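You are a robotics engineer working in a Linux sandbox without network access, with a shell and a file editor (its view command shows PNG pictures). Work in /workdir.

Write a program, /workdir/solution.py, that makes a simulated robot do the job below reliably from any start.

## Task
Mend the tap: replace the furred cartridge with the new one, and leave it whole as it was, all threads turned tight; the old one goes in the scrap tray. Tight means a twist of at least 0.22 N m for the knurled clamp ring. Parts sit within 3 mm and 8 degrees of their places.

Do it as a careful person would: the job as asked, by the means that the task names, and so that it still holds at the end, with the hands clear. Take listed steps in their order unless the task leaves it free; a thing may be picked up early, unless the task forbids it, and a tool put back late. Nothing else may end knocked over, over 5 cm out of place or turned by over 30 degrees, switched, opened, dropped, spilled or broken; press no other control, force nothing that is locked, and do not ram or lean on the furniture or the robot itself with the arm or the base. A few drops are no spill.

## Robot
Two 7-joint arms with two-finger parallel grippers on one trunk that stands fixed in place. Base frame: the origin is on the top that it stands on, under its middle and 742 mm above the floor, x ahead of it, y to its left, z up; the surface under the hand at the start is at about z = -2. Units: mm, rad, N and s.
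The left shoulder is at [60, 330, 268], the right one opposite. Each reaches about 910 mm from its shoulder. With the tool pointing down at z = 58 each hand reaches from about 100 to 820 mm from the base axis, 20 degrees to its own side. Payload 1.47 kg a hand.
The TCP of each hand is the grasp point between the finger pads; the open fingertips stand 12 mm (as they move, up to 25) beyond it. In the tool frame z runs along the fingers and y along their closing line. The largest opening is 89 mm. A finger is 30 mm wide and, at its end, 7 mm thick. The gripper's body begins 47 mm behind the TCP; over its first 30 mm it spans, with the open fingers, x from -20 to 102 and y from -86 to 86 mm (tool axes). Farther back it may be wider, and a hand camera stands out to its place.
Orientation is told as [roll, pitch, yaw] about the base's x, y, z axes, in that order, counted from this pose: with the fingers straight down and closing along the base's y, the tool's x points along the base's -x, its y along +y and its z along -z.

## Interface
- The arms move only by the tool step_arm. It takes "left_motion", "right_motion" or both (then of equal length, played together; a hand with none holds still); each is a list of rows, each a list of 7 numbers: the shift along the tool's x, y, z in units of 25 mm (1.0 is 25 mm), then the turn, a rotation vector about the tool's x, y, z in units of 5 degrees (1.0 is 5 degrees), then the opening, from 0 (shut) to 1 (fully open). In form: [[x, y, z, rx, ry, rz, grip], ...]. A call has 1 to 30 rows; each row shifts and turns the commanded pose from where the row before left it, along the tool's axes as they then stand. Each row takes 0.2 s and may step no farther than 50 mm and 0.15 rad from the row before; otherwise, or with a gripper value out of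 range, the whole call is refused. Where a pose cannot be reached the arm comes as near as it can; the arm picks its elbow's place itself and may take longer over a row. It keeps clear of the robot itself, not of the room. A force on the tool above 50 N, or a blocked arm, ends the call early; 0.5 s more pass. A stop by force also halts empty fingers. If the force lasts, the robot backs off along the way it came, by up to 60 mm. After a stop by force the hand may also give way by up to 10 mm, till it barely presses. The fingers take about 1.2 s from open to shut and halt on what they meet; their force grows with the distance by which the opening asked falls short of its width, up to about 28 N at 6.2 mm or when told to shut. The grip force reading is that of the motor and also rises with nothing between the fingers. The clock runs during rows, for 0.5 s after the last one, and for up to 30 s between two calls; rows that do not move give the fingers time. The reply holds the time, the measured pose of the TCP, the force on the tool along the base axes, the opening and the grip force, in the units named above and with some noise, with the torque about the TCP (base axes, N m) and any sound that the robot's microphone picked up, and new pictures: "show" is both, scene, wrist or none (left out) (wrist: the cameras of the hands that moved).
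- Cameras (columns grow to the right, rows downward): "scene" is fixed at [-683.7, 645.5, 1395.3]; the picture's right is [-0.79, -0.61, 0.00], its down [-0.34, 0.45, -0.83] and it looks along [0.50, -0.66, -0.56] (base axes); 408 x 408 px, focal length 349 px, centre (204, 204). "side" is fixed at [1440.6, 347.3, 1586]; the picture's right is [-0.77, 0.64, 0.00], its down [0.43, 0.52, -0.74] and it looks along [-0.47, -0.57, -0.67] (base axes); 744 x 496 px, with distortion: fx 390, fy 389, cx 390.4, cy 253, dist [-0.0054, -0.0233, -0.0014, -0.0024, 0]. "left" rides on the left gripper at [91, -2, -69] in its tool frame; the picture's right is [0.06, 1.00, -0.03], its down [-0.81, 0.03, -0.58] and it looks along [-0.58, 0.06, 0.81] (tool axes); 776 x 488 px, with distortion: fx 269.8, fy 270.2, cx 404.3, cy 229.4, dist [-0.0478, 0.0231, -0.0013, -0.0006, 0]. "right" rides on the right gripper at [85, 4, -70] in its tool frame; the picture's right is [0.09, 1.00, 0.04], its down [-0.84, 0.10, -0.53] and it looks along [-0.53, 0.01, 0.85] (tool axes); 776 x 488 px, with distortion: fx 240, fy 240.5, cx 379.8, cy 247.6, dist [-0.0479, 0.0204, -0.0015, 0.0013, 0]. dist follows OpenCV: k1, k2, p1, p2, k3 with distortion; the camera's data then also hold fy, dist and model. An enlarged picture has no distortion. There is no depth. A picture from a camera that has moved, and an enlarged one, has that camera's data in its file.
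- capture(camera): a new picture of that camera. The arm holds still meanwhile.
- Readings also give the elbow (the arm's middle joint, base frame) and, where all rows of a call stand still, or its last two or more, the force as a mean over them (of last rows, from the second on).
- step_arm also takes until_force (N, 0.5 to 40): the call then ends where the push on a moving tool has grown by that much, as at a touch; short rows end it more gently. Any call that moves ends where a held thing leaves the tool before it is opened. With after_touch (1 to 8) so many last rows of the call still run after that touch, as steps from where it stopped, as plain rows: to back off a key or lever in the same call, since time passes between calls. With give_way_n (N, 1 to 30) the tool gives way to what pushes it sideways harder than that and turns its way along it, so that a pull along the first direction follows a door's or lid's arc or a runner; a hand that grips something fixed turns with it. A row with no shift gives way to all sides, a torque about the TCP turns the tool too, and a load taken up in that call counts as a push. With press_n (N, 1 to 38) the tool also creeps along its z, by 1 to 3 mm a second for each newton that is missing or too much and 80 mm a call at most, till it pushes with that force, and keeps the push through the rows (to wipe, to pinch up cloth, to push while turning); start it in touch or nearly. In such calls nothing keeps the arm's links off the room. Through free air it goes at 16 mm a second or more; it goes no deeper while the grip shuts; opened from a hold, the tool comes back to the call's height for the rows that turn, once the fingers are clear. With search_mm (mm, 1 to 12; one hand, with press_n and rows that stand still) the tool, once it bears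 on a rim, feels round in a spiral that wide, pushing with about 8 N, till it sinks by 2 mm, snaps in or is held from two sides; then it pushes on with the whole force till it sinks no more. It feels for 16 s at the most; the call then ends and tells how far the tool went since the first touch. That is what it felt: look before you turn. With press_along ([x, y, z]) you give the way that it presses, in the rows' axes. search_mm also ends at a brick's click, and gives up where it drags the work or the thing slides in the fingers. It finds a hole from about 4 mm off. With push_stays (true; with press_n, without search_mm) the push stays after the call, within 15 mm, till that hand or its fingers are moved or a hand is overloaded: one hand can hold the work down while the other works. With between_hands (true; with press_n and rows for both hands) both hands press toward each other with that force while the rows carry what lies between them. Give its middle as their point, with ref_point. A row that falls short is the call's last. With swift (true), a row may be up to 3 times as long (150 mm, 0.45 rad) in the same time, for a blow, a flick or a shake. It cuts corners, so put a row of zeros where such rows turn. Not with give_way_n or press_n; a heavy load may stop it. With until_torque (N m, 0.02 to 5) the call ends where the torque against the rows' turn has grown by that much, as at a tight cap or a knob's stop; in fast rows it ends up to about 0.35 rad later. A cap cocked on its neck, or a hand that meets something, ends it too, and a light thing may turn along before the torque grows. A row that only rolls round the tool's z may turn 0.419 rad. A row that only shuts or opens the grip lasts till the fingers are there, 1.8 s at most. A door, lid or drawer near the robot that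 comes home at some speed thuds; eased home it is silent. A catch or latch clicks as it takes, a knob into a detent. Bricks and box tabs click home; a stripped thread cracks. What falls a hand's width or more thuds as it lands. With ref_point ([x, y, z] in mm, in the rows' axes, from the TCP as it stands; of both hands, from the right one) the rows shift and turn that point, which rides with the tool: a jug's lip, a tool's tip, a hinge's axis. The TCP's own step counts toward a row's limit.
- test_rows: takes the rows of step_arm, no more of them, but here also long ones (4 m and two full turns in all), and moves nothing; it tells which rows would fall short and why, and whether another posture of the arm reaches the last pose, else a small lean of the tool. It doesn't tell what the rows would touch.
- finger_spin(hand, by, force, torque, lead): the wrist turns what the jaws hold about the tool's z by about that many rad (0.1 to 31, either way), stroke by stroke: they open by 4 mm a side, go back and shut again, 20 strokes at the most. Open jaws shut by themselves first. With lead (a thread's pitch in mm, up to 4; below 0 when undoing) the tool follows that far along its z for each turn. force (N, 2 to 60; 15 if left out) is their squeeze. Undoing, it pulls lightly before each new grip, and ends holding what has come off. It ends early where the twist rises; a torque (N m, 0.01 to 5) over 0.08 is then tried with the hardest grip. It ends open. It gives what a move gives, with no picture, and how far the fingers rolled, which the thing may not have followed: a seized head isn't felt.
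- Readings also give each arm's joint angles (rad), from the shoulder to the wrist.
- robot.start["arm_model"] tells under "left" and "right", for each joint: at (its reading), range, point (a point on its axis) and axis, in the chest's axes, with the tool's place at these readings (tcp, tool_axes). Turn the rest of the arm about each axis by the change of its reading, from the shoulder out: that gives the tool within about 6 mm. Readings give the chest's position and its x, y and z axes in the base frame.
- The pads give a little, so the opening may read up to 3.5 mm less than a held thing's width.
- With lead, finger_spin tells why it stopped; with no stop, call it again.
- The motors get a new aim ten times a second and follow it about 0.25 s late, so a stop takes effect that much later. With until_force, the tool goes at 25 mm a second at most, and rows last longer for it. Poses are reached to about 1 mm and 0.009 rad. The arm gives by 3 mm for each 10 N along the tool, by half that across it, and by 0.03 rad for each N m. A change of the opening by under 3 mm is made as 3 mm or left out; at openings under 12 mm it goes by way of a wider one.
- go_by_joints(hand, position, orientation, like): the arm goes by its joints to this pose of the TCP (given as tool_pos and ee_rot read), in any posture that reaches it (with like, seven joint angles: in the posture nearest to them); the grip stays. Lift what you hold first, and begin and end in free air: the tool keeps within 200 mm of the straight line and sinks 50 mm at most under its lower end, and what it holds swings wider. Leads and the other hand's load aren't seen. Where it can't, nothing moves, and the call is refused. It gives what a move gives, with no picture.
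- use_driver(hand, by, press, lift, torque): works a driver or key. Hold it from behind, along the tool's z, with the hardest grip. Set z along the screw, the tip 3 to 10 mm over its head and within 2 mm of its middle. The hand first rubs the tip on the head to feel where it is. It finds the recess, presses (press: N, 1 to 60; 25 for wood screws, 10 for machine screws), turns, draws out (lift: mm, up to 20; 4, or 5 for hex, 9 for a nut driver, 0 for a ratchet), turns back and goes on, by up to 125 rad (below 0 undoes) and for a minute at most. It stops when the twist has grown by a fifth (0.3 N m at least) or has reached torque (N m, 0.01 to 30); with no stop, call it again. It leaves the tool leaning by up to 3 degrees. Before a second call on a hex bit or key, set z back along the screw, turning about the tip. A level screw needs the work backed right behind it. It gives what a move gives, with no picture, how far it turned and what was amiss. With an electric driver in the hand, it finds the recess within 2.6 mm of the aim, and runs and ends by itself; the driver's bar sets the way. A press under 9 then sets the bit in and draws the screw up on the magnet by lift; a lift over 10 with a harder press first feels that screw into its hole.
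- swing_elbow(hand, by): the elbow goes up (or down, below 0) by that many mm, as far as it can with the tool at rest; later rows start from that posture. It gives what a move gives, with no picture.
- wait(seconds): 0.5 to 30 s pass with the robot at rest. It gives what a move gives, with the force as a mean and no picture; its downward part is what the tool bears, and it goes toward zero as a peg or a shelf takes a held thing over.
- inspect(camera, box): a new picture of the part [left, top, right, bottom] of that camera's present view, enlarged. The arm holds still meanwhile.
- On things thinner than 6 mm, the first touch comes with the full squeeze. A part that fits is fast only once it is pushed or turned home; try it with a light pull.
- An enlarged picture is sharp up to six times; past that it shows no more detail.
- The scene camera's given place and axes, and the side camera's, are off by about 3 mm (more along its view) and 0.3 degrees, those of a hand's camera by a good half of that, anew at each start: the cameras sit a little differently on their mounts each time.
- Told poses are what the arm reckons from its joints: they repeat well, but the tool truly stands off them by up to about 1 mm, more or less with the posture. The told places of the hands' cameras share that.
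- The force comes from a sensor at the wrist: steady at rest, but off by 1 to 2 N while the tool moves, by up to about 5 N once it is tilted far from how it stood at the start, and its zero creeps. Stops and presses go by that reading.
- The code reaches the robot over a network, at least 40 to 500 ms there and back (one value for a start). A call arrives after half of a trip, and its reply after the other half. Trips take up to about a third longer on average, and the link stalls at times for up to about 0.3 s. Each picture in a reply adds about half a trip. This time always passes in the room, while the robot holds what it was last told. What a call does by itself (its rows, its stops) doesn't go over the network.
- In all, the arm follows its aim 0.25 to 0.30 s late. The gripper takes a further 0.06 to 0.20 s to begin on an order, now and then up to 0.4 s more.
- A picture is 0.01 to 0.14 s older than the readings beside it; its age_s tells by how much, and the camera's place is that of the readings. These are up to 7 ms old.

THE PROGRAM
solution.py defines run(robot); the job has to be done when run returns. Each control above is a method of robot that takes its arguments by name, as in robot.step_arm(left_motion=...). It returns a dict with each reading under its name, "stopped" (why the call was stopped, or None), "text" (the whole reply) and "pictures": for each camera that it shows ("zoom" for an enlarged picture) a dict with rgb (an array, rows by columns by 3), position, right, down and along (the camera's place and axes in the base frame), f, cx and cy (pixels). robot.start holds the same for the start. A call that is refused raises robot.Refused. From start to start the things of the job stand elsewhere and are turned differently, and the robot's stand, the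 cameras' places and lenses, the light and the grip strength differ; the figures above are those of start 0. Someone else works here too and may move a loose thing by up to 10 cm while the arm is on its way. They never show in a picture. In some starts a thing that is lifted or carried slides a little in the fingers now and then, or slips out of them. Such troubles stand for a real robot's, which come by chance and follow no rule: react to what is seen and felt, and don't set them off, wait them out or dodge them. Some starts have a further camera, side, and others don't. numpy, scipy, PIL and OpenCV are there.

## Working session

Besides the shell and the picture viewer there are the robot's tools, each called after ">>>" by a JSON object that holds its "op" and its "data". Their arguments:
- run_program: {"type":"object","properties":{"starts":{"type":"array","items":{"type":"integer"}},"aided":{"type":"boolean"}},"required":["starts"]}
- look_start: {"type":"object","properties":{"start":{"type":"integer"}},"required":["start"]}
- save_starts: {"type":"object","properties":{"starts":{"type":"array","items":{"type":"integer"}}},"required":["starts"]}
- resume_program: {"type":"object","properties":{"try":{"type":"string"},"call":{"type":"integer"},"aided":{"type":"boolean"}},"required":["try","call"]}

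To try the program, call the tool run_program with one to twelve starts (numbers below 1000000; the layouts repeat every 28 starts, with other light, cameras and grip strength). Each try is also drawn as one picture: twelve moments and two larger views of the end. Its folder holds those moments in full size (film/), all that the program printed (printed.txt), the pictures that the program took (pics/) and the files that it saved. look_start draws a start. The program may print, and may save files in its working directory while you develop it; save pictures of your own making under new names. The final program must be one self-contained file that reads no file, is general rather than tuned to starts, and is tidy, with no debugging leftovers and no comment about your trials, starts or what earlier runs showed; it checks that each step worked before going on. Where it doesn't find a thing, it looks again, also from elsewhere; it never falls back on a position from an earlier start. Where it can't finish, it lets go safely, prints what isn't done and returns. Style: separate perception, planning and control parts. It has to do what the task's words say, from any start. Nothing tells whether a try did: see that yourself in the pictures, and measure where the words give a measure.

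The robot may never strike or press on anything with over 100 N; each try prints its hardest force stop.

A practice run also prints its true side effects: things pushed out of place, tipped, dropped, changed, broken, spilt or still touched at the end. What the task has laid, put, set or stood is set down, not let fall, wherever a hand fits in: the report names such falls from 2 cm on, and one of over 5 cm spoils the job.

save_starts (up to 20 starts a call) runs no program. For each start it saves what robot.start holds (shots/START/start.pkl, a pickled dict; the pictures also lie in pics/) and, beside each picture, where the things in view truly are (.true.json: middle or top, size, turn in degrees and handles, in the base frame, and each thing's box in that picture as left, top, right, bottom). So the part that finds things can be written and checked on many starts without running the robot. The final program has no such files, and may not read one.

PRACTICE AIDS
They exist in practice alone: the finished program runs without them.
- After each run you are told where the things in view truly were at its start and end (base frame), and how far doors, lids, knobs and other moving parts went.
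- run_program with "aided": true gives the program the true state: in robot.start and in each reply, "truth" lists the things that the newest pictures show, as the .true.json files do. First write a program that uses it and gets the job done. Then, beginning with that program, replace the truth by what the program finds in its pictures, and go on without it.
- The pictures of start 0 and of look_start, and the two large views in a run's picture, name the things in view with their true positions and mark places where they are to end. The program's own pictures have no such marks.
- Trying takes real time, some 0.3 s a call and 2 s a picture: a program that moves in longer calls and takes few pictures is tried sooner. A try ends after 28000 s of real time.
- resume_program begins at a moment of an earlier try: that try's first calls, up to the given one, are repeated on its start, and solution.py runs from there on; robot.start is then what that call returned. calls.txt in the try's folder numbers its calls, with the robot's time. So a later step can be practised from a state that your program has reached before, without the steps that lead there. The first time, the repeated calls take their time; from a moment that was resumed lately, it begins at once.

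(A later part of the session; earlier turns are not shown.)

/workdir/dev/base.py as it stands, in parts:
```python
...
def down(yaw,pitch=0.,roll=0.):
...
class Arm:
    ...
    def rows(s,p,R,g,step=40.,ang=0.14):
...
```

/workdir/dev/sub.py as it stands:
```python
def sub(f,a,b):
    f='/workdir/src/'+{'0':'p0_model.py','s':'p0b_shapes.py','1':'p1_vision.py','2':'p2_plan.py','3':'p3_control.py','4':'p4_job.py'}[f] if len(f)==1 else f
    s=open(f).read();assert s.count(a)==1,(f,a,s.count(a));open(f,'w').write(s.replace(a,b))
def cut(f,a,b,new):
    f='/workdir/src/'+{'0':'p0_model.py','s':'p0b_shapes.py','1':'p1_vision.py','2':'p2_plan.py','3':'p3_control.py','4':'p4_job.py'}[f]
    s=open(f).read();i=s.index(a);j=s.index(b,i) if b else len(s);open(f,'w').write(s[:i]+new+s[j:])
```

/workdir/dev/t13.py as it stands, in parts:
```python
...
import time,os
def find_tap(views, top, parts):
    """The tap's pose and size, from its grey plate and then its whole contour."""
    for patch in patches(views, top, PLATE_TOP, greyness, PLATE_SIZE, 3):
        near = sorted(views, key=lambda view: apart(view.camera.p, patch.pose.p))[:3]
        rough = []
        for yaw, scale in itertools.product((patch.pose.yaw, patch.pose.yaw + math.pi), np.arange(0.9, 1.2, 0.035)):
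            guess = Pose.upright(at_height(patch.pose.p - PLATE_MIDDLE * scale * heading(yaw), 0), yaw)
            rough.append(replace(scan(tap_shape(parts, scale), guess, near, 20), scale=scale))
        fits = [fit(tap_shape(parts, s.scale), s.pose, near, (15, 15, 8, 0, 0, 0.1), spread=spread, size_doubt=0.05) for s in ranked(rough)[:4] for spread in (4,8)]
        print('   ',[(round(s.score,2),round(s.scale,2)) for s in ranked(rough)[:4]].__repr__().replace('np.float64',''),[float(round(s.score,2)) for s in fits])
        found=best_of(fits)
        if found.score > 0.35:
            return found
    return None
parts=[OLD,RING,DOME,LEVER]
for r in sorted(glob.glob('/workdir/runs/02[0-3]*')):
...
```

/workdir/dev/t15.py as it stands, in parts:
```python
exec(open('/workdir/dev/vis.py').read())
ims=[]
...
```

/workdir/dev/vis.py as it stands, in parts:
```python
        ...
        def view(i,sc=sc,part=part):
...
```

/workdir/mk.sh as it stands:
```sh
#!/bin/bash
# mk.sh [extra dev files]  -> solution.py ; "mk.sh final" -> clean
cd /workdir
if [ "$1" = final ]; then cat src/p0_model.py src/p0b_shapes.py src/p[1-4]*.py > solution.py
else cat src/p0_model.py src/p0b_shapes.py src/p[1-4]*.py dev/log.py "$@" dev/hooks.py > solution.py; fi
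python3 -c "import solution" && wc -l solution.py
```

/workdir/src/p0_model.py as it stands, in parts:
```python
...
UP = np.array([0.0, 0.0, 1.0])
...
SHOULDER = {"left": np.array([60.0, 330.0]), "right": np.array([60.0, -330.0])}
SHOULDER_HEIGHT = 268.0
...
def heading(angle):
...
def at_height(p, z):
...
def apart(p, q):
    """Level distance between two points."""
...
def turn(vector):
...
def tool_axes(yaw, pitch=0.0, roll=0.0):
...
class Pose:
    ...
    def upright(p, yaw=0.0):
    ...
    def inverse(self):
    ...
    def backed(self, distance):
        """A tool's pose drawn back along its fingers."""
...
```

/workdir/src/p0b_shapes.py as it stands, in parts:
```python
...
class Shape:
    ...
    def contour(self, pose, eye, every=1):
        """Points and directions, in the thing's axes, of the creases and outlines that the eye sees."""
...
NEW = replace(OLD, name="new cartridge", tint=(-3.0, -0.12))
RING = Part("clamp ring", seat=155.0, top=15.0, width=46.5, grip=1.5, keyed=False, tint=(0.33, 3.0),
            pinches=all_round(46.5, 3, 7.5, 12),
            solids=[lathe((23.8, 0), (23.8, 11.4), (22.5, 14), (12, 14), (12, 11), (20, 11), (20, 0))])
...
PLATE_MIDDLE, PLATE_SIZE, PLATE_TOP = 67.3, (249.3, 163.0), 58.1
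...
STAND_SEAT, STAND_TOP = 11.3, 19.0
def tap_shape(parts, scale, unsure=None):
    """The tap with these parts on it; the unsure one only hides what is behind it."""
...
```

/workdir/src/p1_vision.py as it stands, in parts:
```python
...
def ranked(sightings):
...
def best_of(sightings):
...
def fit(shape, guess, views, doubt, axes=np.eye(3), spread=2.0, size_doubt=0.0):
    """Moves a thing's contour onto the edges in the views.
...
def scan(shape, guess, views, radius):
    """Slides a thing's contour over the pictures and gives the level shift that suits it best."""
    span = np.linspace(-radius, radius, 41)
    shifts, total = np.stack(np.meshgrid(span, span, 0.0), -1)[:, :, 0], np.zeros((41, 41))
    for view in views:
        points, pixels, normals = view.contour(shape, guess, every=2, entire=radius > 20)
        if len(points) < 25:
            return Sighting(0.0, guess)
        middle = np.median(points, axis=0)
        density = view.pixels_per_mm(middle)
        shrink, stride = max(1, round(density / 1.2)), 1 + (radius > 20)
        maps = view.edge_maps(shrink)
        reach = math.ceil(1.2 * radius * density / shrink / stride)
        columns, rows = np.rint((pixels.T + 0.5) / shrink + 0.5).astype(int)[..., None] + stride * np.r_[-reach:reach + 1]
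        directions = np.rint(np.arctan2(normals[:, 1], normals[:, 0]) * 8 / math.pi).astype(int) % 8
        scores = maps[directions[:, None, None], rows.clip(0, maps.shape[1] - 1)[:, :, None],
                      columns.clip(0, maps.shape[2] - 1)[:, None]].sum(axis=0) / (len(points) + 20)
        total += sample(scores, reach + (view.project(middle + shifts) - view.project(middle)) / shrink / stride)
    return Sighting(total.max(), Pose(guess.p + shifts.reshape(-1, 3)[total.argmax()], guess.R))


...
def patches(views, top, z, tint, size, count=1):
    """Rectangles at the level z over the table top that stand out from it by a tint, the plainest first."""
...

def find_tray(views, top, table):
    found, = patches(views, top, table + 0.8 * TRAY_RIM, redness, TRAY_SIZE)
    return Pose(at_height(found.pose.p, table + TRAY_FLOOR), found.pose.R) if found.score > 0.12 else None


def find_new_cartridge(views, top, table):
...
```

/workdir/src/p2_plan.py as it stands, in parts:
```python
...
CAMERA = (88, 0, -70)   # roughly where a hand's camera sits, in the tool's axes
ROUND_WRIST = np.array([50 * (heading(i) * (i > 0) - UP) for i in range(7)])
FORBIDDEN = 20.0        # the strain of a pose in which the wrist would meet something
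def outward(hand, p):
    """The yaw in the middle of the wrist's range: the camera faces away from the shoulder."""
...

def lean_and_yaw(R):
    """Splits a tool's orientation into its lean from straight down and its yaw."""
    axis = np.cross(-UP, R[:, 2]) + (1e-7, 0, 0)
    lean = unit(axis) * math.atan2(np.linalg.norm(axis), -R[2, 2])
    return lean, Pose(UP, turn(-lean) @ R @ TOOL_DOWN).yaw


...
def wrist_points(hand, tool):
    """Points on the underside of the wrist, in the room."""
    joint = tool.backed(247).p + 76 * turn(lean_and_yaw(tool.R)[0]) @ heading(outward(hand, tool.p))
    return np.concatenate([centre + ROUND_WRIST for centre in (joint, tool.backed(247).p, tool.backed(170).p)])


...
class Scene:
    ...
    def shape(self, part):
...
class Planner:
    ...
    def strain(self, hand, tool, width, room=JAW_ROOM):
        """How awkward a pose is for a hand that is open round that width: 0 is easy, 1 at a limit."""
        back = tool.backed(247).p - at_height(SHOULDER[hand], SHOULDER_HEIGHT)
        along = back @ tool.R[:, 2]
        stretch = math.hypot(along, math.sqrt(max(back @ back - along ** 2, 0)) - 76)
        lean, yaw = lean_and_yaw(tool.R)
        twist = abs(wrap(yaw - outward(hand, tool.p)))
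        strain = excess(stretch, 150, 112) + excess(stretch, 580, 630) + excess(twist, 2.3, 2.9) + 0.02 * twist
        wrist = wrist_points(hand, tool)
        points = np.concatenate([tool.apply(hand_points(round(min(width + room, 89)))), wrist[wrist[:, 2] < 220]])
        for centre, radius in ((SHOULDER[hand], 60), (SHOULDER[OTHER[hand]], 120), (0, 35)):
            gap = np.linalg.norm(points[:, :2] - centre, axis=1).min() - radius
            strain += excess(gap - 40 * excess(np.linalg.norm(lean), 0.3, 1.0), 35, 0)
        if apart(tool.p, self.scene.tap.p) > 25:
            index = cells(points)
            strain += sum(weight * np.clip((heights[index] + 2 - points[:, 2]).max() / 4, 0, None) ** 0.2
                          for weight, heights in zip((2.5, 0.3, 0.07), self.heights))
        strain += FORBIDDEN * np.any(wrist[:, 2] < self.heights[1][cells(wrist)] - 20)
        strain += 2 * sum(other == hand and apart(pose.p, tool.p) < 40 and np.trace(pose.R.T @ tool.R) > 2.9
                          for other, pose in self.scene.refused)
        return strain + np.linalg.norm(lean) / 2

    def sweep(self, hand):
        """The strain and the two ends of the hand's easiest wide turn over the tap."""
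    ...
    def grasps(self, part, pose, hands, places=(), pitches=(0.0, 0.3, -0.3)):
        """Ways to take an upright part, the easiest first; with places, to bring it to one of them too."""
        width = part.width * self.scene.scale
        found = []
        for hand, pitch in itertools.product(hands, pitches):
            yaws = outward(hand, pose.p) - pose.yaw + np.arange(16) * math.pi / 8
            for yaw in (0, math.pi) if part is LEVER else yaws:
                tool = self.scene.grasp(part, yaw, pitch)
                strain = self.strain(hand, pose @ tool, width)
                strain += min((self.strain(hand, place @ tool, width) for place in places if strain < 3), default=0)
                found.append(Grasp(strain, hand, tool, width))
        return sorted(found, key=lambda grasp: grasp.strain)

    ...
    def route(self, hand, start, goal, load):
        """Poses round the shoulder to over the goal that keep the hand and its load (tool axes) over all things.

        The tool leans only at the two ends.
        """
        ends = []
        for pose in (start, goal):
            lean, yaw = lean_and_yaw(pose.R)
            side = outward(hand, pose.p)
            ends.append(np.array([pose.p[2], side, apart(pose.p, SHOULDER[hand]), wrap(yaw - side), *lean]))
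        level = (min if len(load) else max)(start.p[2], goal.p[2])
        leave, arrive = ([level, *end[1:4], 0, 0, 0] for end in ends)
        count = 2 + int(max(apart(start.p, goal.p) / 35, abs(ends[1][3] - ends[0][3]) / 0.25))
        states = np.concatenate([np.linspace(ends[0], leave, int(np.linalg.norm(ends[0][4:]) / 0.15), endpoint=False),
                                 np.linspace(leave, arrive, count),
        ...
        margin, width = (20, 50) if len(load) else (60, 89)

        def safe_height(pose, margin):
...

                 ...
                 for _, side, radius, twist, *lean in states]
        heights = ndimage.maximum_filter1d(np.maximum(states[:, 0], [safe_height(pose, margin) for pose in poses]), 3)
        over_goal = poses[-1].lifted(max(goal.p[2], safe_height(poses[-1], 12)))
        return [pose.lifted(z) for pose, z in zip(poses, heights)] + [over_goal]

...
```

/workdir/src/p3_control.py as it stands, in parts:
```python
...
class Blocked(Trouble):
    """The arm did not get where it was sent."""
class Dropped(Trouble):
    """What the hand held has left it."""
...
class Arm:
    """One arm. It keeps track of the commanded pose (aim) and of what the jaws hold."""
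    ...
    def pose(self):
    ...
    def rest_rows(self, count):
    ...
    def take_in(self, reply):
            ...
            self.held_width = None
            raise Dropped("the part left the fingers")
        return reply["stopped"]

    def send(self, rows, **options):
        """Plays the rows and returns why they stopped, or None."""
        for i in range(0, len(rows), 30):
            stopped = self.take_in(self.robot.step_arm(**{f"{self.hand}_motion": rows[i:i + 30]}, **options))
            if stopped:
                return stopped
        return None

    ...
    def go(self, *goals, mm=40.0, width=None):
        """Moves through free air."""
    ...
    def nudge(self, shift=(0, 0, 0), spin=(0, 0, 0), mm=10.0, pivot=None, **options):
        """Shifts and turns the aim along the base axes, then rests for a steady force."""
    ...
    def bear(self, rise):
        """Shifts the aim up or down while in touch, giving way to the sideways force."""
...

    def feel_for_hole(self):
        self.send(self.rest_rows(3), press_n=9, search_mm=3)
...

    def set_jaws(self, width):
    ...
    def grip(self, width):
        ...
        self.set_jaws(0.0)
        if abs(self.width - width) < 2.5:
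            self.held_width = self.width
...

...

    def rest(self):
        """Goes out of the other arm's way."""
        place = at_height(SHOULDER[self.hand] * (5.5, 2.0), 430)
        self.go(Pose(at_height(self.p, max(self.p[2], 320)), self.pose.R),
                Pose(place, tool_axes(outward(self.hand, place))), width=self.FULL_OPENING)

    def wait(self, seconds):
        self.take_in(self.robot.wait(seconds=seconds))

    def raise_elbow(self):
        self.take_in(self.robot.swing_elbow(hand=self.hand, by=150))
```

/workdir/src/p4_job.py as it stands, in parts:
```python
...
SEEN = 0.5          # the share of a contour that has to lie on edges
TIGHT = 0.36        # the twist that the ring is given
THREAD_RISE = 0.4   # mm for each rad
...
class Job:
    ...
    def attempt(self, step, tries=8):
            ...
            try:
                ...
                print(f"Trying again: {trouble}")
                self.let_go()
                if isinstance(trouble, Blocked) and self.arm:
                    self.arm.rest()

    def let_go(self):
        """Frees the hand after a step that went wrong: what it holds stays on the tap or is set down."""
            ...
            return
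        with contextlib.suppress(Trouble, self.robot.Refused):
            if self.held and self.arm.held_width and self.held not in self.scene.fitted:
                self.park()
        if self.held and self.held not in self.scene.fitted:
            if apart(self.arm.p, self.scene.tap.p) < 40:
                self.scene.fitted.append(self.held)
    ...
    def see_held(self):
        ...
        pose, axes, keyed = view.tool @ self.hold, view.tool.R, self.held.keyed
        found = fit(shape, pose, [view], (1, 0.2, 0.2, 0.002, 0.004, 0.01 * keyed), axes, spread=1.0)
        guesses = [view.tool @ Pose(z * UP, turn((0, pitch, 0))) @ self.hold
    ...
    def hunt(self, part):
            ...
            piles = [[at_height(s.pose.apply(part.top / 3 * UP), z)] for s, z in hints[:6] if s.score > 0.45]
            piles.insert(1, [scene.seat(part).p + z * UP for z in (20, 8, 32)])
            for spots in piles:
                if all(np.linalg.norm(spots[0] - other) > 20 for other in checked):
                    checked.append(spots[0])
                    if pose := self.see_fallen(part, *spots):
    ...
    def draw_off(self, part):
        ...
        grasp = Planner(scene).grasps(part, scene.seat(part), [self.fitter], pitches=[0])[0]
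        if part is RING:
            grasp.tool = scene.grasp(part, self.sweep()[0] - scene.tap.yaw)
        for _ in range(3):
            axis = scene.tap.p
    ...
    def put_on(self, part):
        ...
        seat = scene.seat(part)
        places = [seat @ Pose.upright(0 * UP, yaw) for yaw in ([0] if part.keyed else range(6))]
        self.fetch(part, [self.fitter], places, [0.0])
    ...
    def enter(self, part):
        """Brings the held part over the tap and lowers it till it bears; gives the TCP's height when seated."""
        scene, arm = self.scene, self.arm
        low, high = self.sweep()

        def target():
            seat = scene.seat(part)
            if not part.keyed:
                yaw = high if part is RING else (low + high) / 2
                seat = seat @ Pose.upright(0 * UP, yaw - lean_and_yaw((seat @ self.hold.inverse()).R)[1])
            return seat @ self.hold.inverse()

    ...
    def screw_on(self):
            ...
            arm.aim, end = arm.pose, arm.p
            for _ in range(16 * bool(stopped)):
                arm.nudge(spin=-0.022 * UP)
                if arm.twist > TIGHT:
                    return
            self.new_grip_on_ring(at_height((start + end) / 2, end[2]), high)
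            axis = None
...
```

View /workdir/m.png

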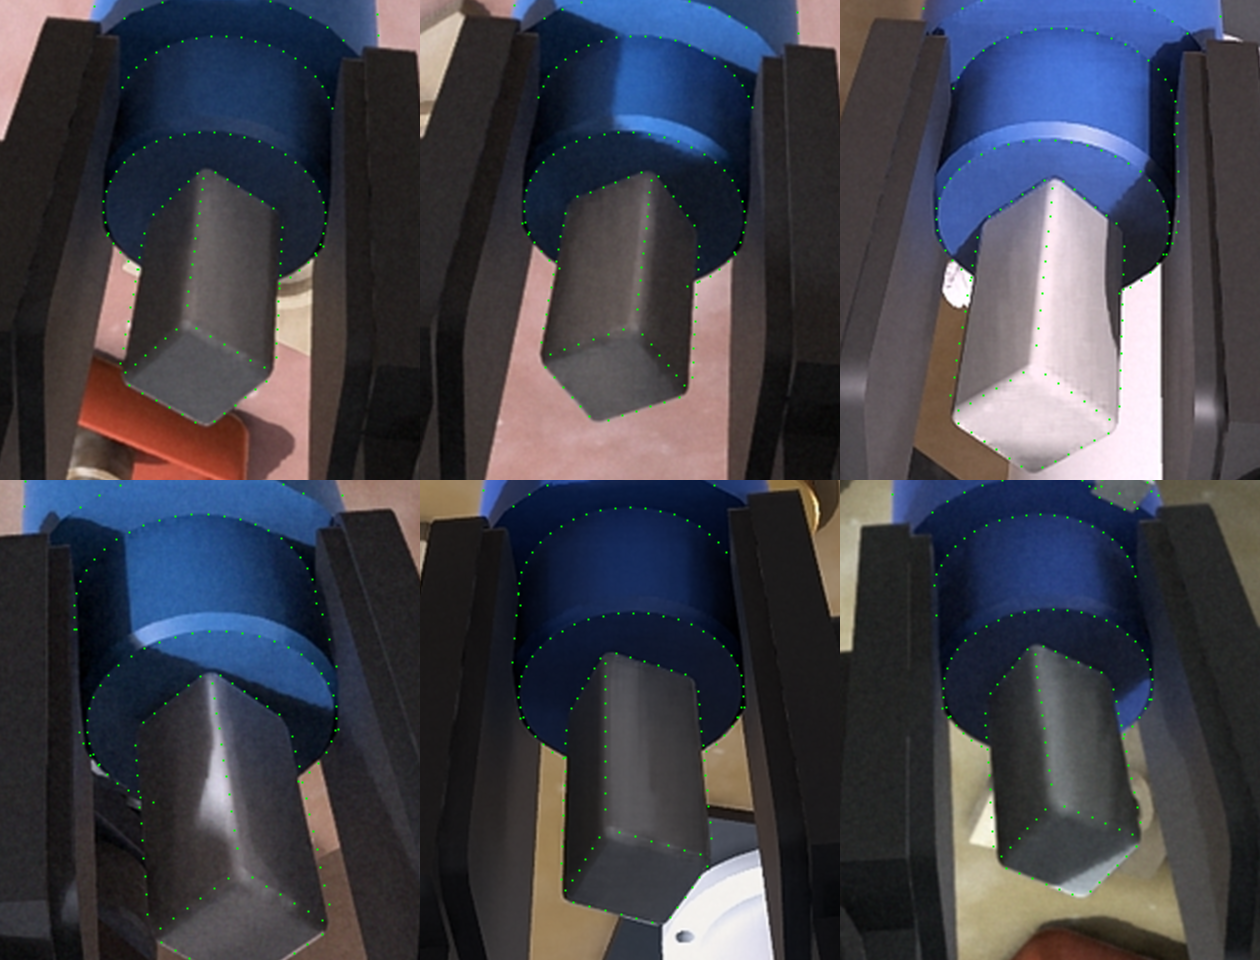

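```bash
cd /workdir && sed -i 's/^rng=.*/e=NEW.solids[2].edges;e[e[:,5]>0.9,12]=0/' dev/t14.py && python3 dev/t14.py
```

```text
020_start0 rel  146 [-3.5  0.4  4.1  1.9  3.   4.7  4.6  4.7  4.9]
020_start22 rel   33 [-4.1 -0.1  3.8 -4.3 -0.3  3.5 -4.3 -0.4  3.4]
020_start22 rel  139 [-3.9  0.1  4.  -1.1  1.1  4.2  2.2  2.6  4.1]
020_start5 rel -119 [-1.2 -0.1  4.1 -0.2 -0.2 -0.1 -0.2 -0.2 -0.2]
022_start0 rel  124 [-3.9 -0.2  3.6 -3.2 -1.8 -0.6 -2.7 -2.5 -2.3]
022_start10 rel  144 [-3.7  0.2  4.   0.3  2.4  4.   3.1  3.5  4. ]
022_start11 rel   43 [-4.  -0.1  3.9 -4.3 -1.2  1.7 -4.3 -3.7 -1.4]
023_start15 rel  -88 [-1.6  0.1  1.   0.1  0.2  0.3  0.2  0.2  0.2]
023_start17 rel  108 [-3.7 -0.4  3.3 -2.6 -2.1 -1.3 -2.4 -2.3 -2.2]
023_start19 rel   77 [-3.2 -0.   3.2 -0.6 -0.1  0.4 -0.2 -0.1  0. ]
023_start20 rel  134 [-4.  -0.2  3.8 -4.3 -1.9  0.5 -4.4 -4.  -2.7]
023_start21 rel   46 [-4.   0.2  4.1 -0.2  2.3  4.4  3.9  4.2  4.6]
023_start23 rel  104 [-3.4 -0.   3.2 -0.8 -0.2  0.3 -0.3 -0.2 -0.1]
023_start24 rel  151 [-3.4  0.2  3.7  0.5  1.3  2.5  1.4  1.5  1.6]
023_start25 rel   80 [-3.1 -0.   3.1 -0.6 -0.2  0.3 -0.3 -0.2 -0.1]
023_start26 rel -125 [-2.7  0.1  2.6  0.   0.1  0.2  0.1  0.1  0.1]
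[3.4 0.2 3.6 2.2 1.5 2.5 2.8 2.5 2.7]
```

```bash
cd /workdir && cat > /tmp/e.py <<'E'
import sys;sys.path.insert(0,'/workdir/dev')
from sub import *
cut('1','def find_tap(','def find_tray(','''def find_tap(views, top, parts):
    """The tap's pose and size, from its grey plate and then its whole contour."""
    for patch in patches(views, top, PLATE_TOP, greyness, PLATE_SIZE, 3):
        near, rough = sorted(views, key=lambda view: apart(view.camera.p, patch.pose.p))[:3], []
        for yaw, scale in itertools.product((patch.pose.yaw, patch.pose.yaw + math.pi), np.arange(0.87, 1.2, 0.035)):
            guess = Pose.upright(at_height(patch.pose.p - PLATE_MIDDLE * scale * heading(yaw), 0), yaw)
            rough.append(scan(tap_shape(parts, scale), guess, near, 20))
        found = best_of(fit(tap_shape(parts, s.scale), s.pose, near, (15, 15, 8, 0, 0, 0.1), spread=8, size_doubt=0.05)
                        for s in ranked(rough)[:3])
        if found.score > 0.35:
            return found
    return None


''')
sub('1','shifts.reshape(-1, 3)[total.argmax()], guess.R))','shifts.reshape(-1, 3)[total.argmax()], guess.R), shape.scale)')
sub('3','if abs(self.width - width) < 2.5:','if width - 4.5 < self.width < width + 2.5:')
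sub('3','''            stopped = self.take_in(self.robot.step_arm(**{f"{self.hand}_motion": rows[i:i + 30]}, **options))
            if stopped:
                return stopped
''','''            reply = self.robot.step_arm(**{f"{self.hand}_motion": rows[i:i + 30]}, **options)
            self.take_in(reply)
            if reply["stopped"]:
                return reply["stopped"]
            if "out of reach" in reply["text"]:
                self.aim = self.pose
                raise Blocked("the arm fell short")
''')
sub('3','''            raise Dropped("the part left the fingers")
        return reply["stopped"]
''','''            raise Dropped("the part left the fingers")
''')
cut('3','    def rest(self):','    def wait(','''    def rest(self):
        """Rises, drawing in if it is far out, and goes out of the other arm's way."""
        hand, p, R = self.hand, self.p, self.pose.R
        inward = max(apart(p, SHOULDER[hand]) - 560, 0) * heading(outward(hand, p))
        place = at_height(SHOULDER[hand] * (5.5, 2.0), 430)
        self.go(Pose(at_height(p, max(p[2], min(ceiling(hand, p), 320))), R),
                Pose(at_height(p + inward, max(p[2], 320)), R),
                Pose(place, tool_axes(outward(hand, place))), width=self.FULL_OPENING)

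''')
sub('2','''def lean_and_yaw(R):''','''def ceiling(hand, p):
    """How high over p the hand can point down."""
    return SHOULDER_HEIGHT - WRIST_BACK + math.sqrt(max(640 ** 2 - (apart(p, SHOULDER[hand]) - WRIST_ASIDE) ** 2, 0))


def lean_and_yaw(R):''')
sub('2','''ROUND_WRIST =''','''WRIST_BACK = 247.0      # from the TCP to the wrist, along the tool
WRIST_ASIDE = 76.0      # and on from there to the forearm, across it
ROUND_WRIST =''')
sub('2','''    joint = tool.backed(247).p + 76 * turn(lean_and_yaw(tool.R)[0]) @ heading(outward(hand, tool.p))
    return np.concatenate([centre + ROUND_WRIST for centre in (joint, tool.backed(247).p, tool.backed(170).p)])''',
'''    wrist = tool.backed(WRIST_BACK).p
    joint = wrist + WRIST_ASIDE * turn(lean_and_yaw(tool.R)[0]) @ heading(outward(hand, tool.p))
    return np.concatenate([centre + ROUND_WRIST for centre in (joint, wrist, tool.backed(170).p)])''')
sub('2','back = tool.backed(247).p','back = tool.backed(WRIST_BACK).p')
sub('2','along ** 2, 0)) - 76)','along ** 2, 0)) - WRIST_ASIDE)')
sub('2','''        heights = ndimage.maximum_filter1d(np.maximum(states[:, 0], [safe_height(pose, margin) for pose in poses]), 3)
''','''        heights = np.maximum(np.minimum(states[:, 0], [ceiling(hand, pose.p) for pose in poses]),
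                             ndimage.maximum_filter1d([safe_height(pose, margin) for pose in poses], 3))
''')
sub('2','''        """Ways to take an upright part, the easiest first; with places, to bring it to one of them too."""
''','''        """Ways to take an upright part, the easiest first; with places, to bring it to one of them too.

        The new cartridge is best taken with its lug toward the camera.
        """
''')
sub('2','''                strain = self.strain(hand, pose @ tool, width)
''','''                strain = self.strain(hand, pose @ tool, width) + 0.12 * (1 + tool.R[1, 0]) * (part is NEW)
''')
sub('4','0.002, 0.004, 0.01 * keyed)','0.002, 0.004, 0.03 * keyed)')
# the dome goes back the way round it was
sub('4','for yaw in ([0] if part.keyed else range(6))]','for yaw in (range(6) if part is RING else [0])]')
sub('4','''            if not part.keyed:
                yaw = high if part is RING else (low + high) / 2
                seat = seat @ Pose.upright(0 * UP, yaw - lean_and_yaw((seat @ self.hold.inverse()).R)[1])
''','''            if part is RING:
                seat = seat @ Pose.upright(0 * UP, wound_back - lean_and_yaw((seat @ self.hold.inverse()).R)[1])
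''')
sub('4','''        scene, arm = self.scene, self.arm
        low, high = self.sweep()

        def target():''','''        scene, arm, wound_back = self.scene, self.arm, self.sweep()[1]

        def target():''')
sub('4','''                self.let_go()
                if isinstance(trouble, Blocked) and self.arm:
                    self.arm.rest()
''','''                with contextlib.suppress(Trouble, self.robot.Refused):
                    self.let_go()
                    if isinstance(trouble, Blocked) and self.arm:
                        self.arm.rest()
''')
sub('4','''            piles.insert(1, [scene.seat(part).p + z * UP for z in (20, 8, 32)])
''','''            piles.insert(1, [scene.seat(part).p + z * UP for z in (20, 8, 32)])
            if part is NEW and (blue := find_new_cartridge([view], scene.top, scene.table)) is not None:
                piles.append([at_height(blue, scene.table + STAND_SEAT * scene.scale)])
''')
E
python3 /tmp/e.py && ./mk.sh && grep -n 'screw_on' runs/023_start20/log.txt; grep -B3 -A3 '< screw_on' runs/023_start20/log.txt | cut -c1-150
```

```text
1807 solution.py
364:# > screw_on clamp ring
420:# < screw_on clamp ring 0.70 twist 0.51
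337 649.8 r 3 [257.1, -147.4, 180.9] [-0.1, -1.0, -149.7] F [0.0, -0.5, 0.1] T [0.11, 0.01, 0.21] w 49.6 26.1 el 528  
338 651.2 r 3 [257.1, -147.4, 180.9] [-0.1, -1.0, -150.7] F [-0.3, -0.1, 0.0] T [-0.05, -0.18, 0.19] w 49.6 26.5 el 528  
339 652.5 r 3 [257.1, -147.4, 180.9] [-0.1, -1.0, -151.8] F [0.0, -0.6, 0.1] T [0.13, 0.03, 0.52] w 49.6 25.8 el 526  
# < screw_on clamp ring 0.70 twist 0.51
340 654.3 r 3 [257.1, -147.4, 180.8] [-0.1, -1.0, -152.4] F [-0.4, -0.4, -0.1] T [0.05, -0.06, 0.01] w 71.2 0.0 el 526  
341 655.6 r 3 [256.3, -147.7, 231.9] [-0.1, -0.9, -152.4] F [0.0, -0.5, 0.2] T [0.08, -0.01, 0.0] w 71.2 0.1 el 519  
342 PIC 39 right see_tap  rt 712
```

```bash
cd /workdir && for r in runs/023_*; do echo $r $(grep -B9 '< screw_on' $r/log.txt | grep -v '^#' | sed -E 's/.* ([-0-9.]+)\] F .* T \[[^,]*, [^,]*, ([^]]*)\].*/\1:\2/' | tr '\n' ' '); done; grep -ho 'heard[^|]*' runs/023_*/log.txt | sed -E 's/[0-9.]+/N/g' | sort | uniq -c; cat runs/023_start20/printed.txt | head; ls runs/023_start20
```

```text
runs/023_start15 -165.1:-0.01 34.7:0.04 34.7:0.01 -165.4:0.01 -165.0:0.01 -164.9:0.03 -165.0:-0.01 82.2:-0.24 82.2:0.49
runs/023_start17 -65.5:0.0 134.0:0.02 134.0:0.01 -65.3:0.01 -65.5:0.0 -65.5:0.03 -65.5:0.03 -108.7:-0.11 -109.0:0.51
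runs/023_start19 -103.1:0.04 -103.1:-0.02 141.1:-0.15 140.5:-0.06 139.3:0.28 138.2:0.22 137.0:0.18 136.0:0.3 134.7:0.52
runs/023_start20 -56.9:-0.02 -56.9:-0.03 -145.1:-0.06 -146.1:-0.06 -147.4:0.13 -148.5:0.16 -149.7:0.21 -150.7:0.19 -151.8:0.52
runs/023_start21 -54.9:-0.03 -54.9:-0.03 163.3:-0.09 162.3:0.28 161.2:0.2 160.2:0.06 159.1:0.28 157.7:0.16 156.7:0.54
runs/023_start23 137.8:-0.01 -61.7:-0.01 -61.7:0.0 -61.7:-0.01 -61.7:0.0 166.9:-0.21 166.3:0.21 165.2:0.04 164.0:0.4
runs/023_start24 -172.2:0.02 -172.2:0.0 -172.3:0.03 40.3:-0.22 40.2:0.23 39.0:0.27 37.8:0.3 36.6:0.38 35.4:0.42
runs/023_start25 -60.0:-0.03 -173.0:-0.06 -173.9:-0.01 -175.1:0.13 -176.2:0.2 -177.6:0.06 -178.9:0.15 -179.8:0.31 179.2:0.34
runs/023_start26 25.8:0.01 -173.8:0.01 -174.0:0.01 -173.9:0.05 -173.9:0.05 130.7:-0.37 130.7:-0.1 129.6:0.19 128.5:0.52
runs/023_start27
     20 heard: pop
     34 heard: snap
[453] The tap is mended.
[454] real 931 cpu 47
cal.pkl
calls.txt
film
film.png
log.txt
meta.pkl
pics
printed.txt
solution.py
```

```bash
cd /workdir && grep -B3 '< screw_on' runs/023_start17/log.txt | cut -c1-330; grep -n '' runs/023_start17/calls.txt | sed -n '345,352p' | cut -c1-120; cat > dev/exp.py <<'E'

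def dev_run(robot):
    R=dict(robot.start);arm=Arm.__new__(Arm);arm.robot=robot;arm.hand='right';arm.readings=R
    arm.take_in=lambda r:(R.update(r),print('HEARD',r['text'][-80:]) if 'heard' in r['text'] else 0)
    arm.aim=arm.pose;arm.opening=0.0;arm.held_width=None;arm.zero=np.zeros(3);arm.zero_twist=0;arm.heard=''
    def many(n,kind):
        o=[]
        for i in range(n):
            arm.wait(1.0) if kind=='w' else arm.send(arm.rest_rows(kind))
            o.append(round(arm.twist,2))
        return [float(x) for x in o]
    print('wait',many(8,'w'));print('rows2',many(8,2));print('rows10',many(6,10))
    def steps(d,n,stop):
        o=[]
        for i in range(n):
            arm.nudge(spin=d*UP);t=[float(arm.twist)]+many(2,2);o.append('%.1f:%s'%(math.degrees(arm.yaw),'/'.join('%d'%(100*x) for x in t)))
            if stop(np.mean(t)): break
        return ' '.join(o)
    w=arm.width
    arm.set_jaws(w+11);arm.aim=arm.pose;arm.set_jaws(0);arm.bear(0)
    print('undo',steps(0.01,16,lambda t:False))
    print('do',steps(-0.02,40,lambda t:t>1.2))
    arm.set_jaws(w+11);arm.set_jaws(0);arm.bear(0)
    print('undo',steps(0.02,20,lambda t:False))
    arm.set_jaws(w+11)
E
./mk.sh dev/exp.py
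```

```text
353 618.5 r 3 [300.8, -165.2, 187.3] [-0.2, 0.1, -65.5] F [-1.3, -0.8, 2.1] T [-0.05, 0.18, 0.03] w 48.4 27.3 el 541  
354 620.9 r 23 [300.7, -165.6, 186.6] [-0.6, -0.3, -108.7] F [-1.2, -0.8, 1.5] T [0.01, -0.04, -0.11] w 48.0 26.2 el 542 {'until_torque': 0.15, 'press_n': 4, 'give_way_n': 3} stopped in row 7 (right hand): the torque grew by the amount asked; the commanded pose is now the measured one
355 622.1 r 3 [300.7, -165.6, 186.6] [-0.6, -0.3, -109.0] F [0.1, 0.1, 0.3] T [0.0, -0.13, 0.51] w 48.0 26.4 el 542  
# < screw_on clamp ring 0.65 twist 0.51
345:345 599.4 s step_arm
346:346 601.2 s step_arm
347:347 602.3 s step_arm
348:348 607.9 s step_arm
349:349 609.7 s step_arm
350:350 614.6 s step_arm
351:351 615.8 s step_arm
352:352 617.4 s step_arm
1832 solution.py
```

>>> {"op": "resume_program", "data": {"try": "023_start17", "call": 355, "aided": true}}

```text
start 17: the program ran to its end; ended at 908 s after 257 calls; force stops 0; side effects: the hand isn't clear of tp tap; picture: runs/024_start17/film.png
truly, at the start (base frame, mm): mixer tap middle [322.0, -232.0, 85.0], turned -73.0 degrees; new cartridge middle [204.0, 10.0, 46.0], turned -6.0 degrees; tap dome middle [302.0, -165.0, 172.0], turned -73.0 degrees; tap lever middle [314.0, -205.0, 208.0], turned -73.0 degrees; scrap tray top [228.0, 214.0, 3.0], turned -109.0 degrees
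truly, at the end (base frame, mm): mixer tap middle [321.0, -232.0, 85.0], turned -73.0 degrees; new cartridge middle [299.0, -166.0, 171.0], turned -71.0 degrees; knurled clamp ring middle [300.0, -165.0, 168.0], turned 180.0 degrees; tap dome middle [382.0, 141.0, 14.0], turned -45.0 degrees; tap lever middle [419.0, -22.0, 17.0], turned -68.0 degrees; furred cartridge middle [220.0, 206.0, 38.0], turned -108.0 degrees; scrap tray top [228.0, 214.0, 3.0], turned -109.0 degrees; cartridge stand middle [205.0, 11.0, 9.0], turned -109.0 degrees; tap leaflet middle [611.0, -258.0, 132.0], turned -91.0 degrees; scrap tray middle [228.0, 214.0, 17.0], turned -109.0 degrees
[8] wait [0.43, 0.37, 0.08, 0.19, 0.26, 0.0, -0.02, 0.13]
[16] rows2 [0.02, 0.36, 0.03, 0.09, 0.15, 0.23, -0.04, -0.07]
[22] rows10 [0.03, 0.11, 0.18, 0.16, 0.0, -0.03]
[73] undo -109.4:-27/-7/-17 -109.2:-22/-10/-32 -108.6:-39/-22/-24 -107.9:-39/-26/-18 -107.2:-34/-16/-7 -106.9:-21/-31/-18 -106.1:-26/-27/0 -105.6:-28/-27/-24 -104.6:-22/3/10 -104.2:-13/-6/-3 -103.7:-6/7/8 -103.2:-5/8/10 -102.5:-12/-7/16 -101.9:1/14/-8 -101.4:12/12/9 -100.9:1/-5/9
[193] do -101.8:1/-2/-10 -102.8:16/1/9 -104.2:22/4/18 -105.0:23/21/21 -106.1:30/30/13 -107.2:9/19/18 -108.3:41/35/22 -109.2:43/45/14 -110.4:42/39/55 -111.4:70/67/61 -112.4:60/42/52 -113.5:80/73/38 -114.6:83/67/35 -116.0:67/34/34 -117.3:51/65/23 -118.2:44/63/24 -119.7:39/46/28 -120.7:43/51/28 -122.1:47/46/33 -123.3:50/42/15 -124.5:34/9/6 -125.7:27/38/23 -126.5:41/27/28 -128.1:35/30/2 -129.2:40/24/-5 -130.5:37/-9/23 -131.4:31/32/25 -133.0:20/-13/-16 -134.1:11/21/1 -135.1:0/-9/-30 -135.6:27/34/20 -136.7:50/41/52 -138.0:53/64/47 -138.9:67/76/69 -140.2:71/61/23 -141.3:55/37/56 -142.7:57/60/54 -143.8:63/61/37 -144.9:49/53/40 -146.2:53/26/49
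[256] undo -145.6:-27/3/17 -144.6:-28/-4/-25 -143.3:-10/15/-13 -142.2:-8/-18/17 -140.9:-10/24/-4 -139.8:-20/-15/-25 -139.0:-45/-1/-30 -138.0:-50/-28/-49 -137.3:-55/-50/-56 -136.2:-66/-72/-47 -134.8:-47/-20/-48 -133.6:-42/-52/-22 -132.5:-63/-22/-24 -131.4:-53/-33/-7 -130.1:-52/-8/-44 -128.7:-42/-16/-10 -127.5:-38/-15/-14 -126.4:-32/-20/-15 -125.2:-40/-13/-33 -123.9:-44/-9/0
[257] real 510 cpu 1
```

```bash
cd /workdir && cat > /tmp/e.py <<'E'
import sys;sys.path.insert(0,'/workdir/dev')
from sub import *
sub('4','''            for _ in range(16 * bool(stopped)):
                arm.nudge(spin=-0.022 * UP)
                if arm.twist > TIGHT:
                    return
''','''            if stopped and arm.tighten(TIGHT):
                return
''')
sub('4','TIGHT = 0.36 ','TIGHT = 0.4  ')
sub('3','''    def feel_for_hole(self):''','''    def tighten(self, twist):
        """Turns clockwise in small steps; True once the last three have met that twist on average."""
        felt = []
        for _ in range(20):
            self.nudge(spin=-0.022 * UP)
            felt.append(self.twist)
            if sum(felt[-3:]) > 3 * twist:
                return True
        return False

    def feel_for_hole(self):''')
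E
python3 /tmp/e.py && ./mk.sh dev/drops.py
```

```text
1831 solution.py
```

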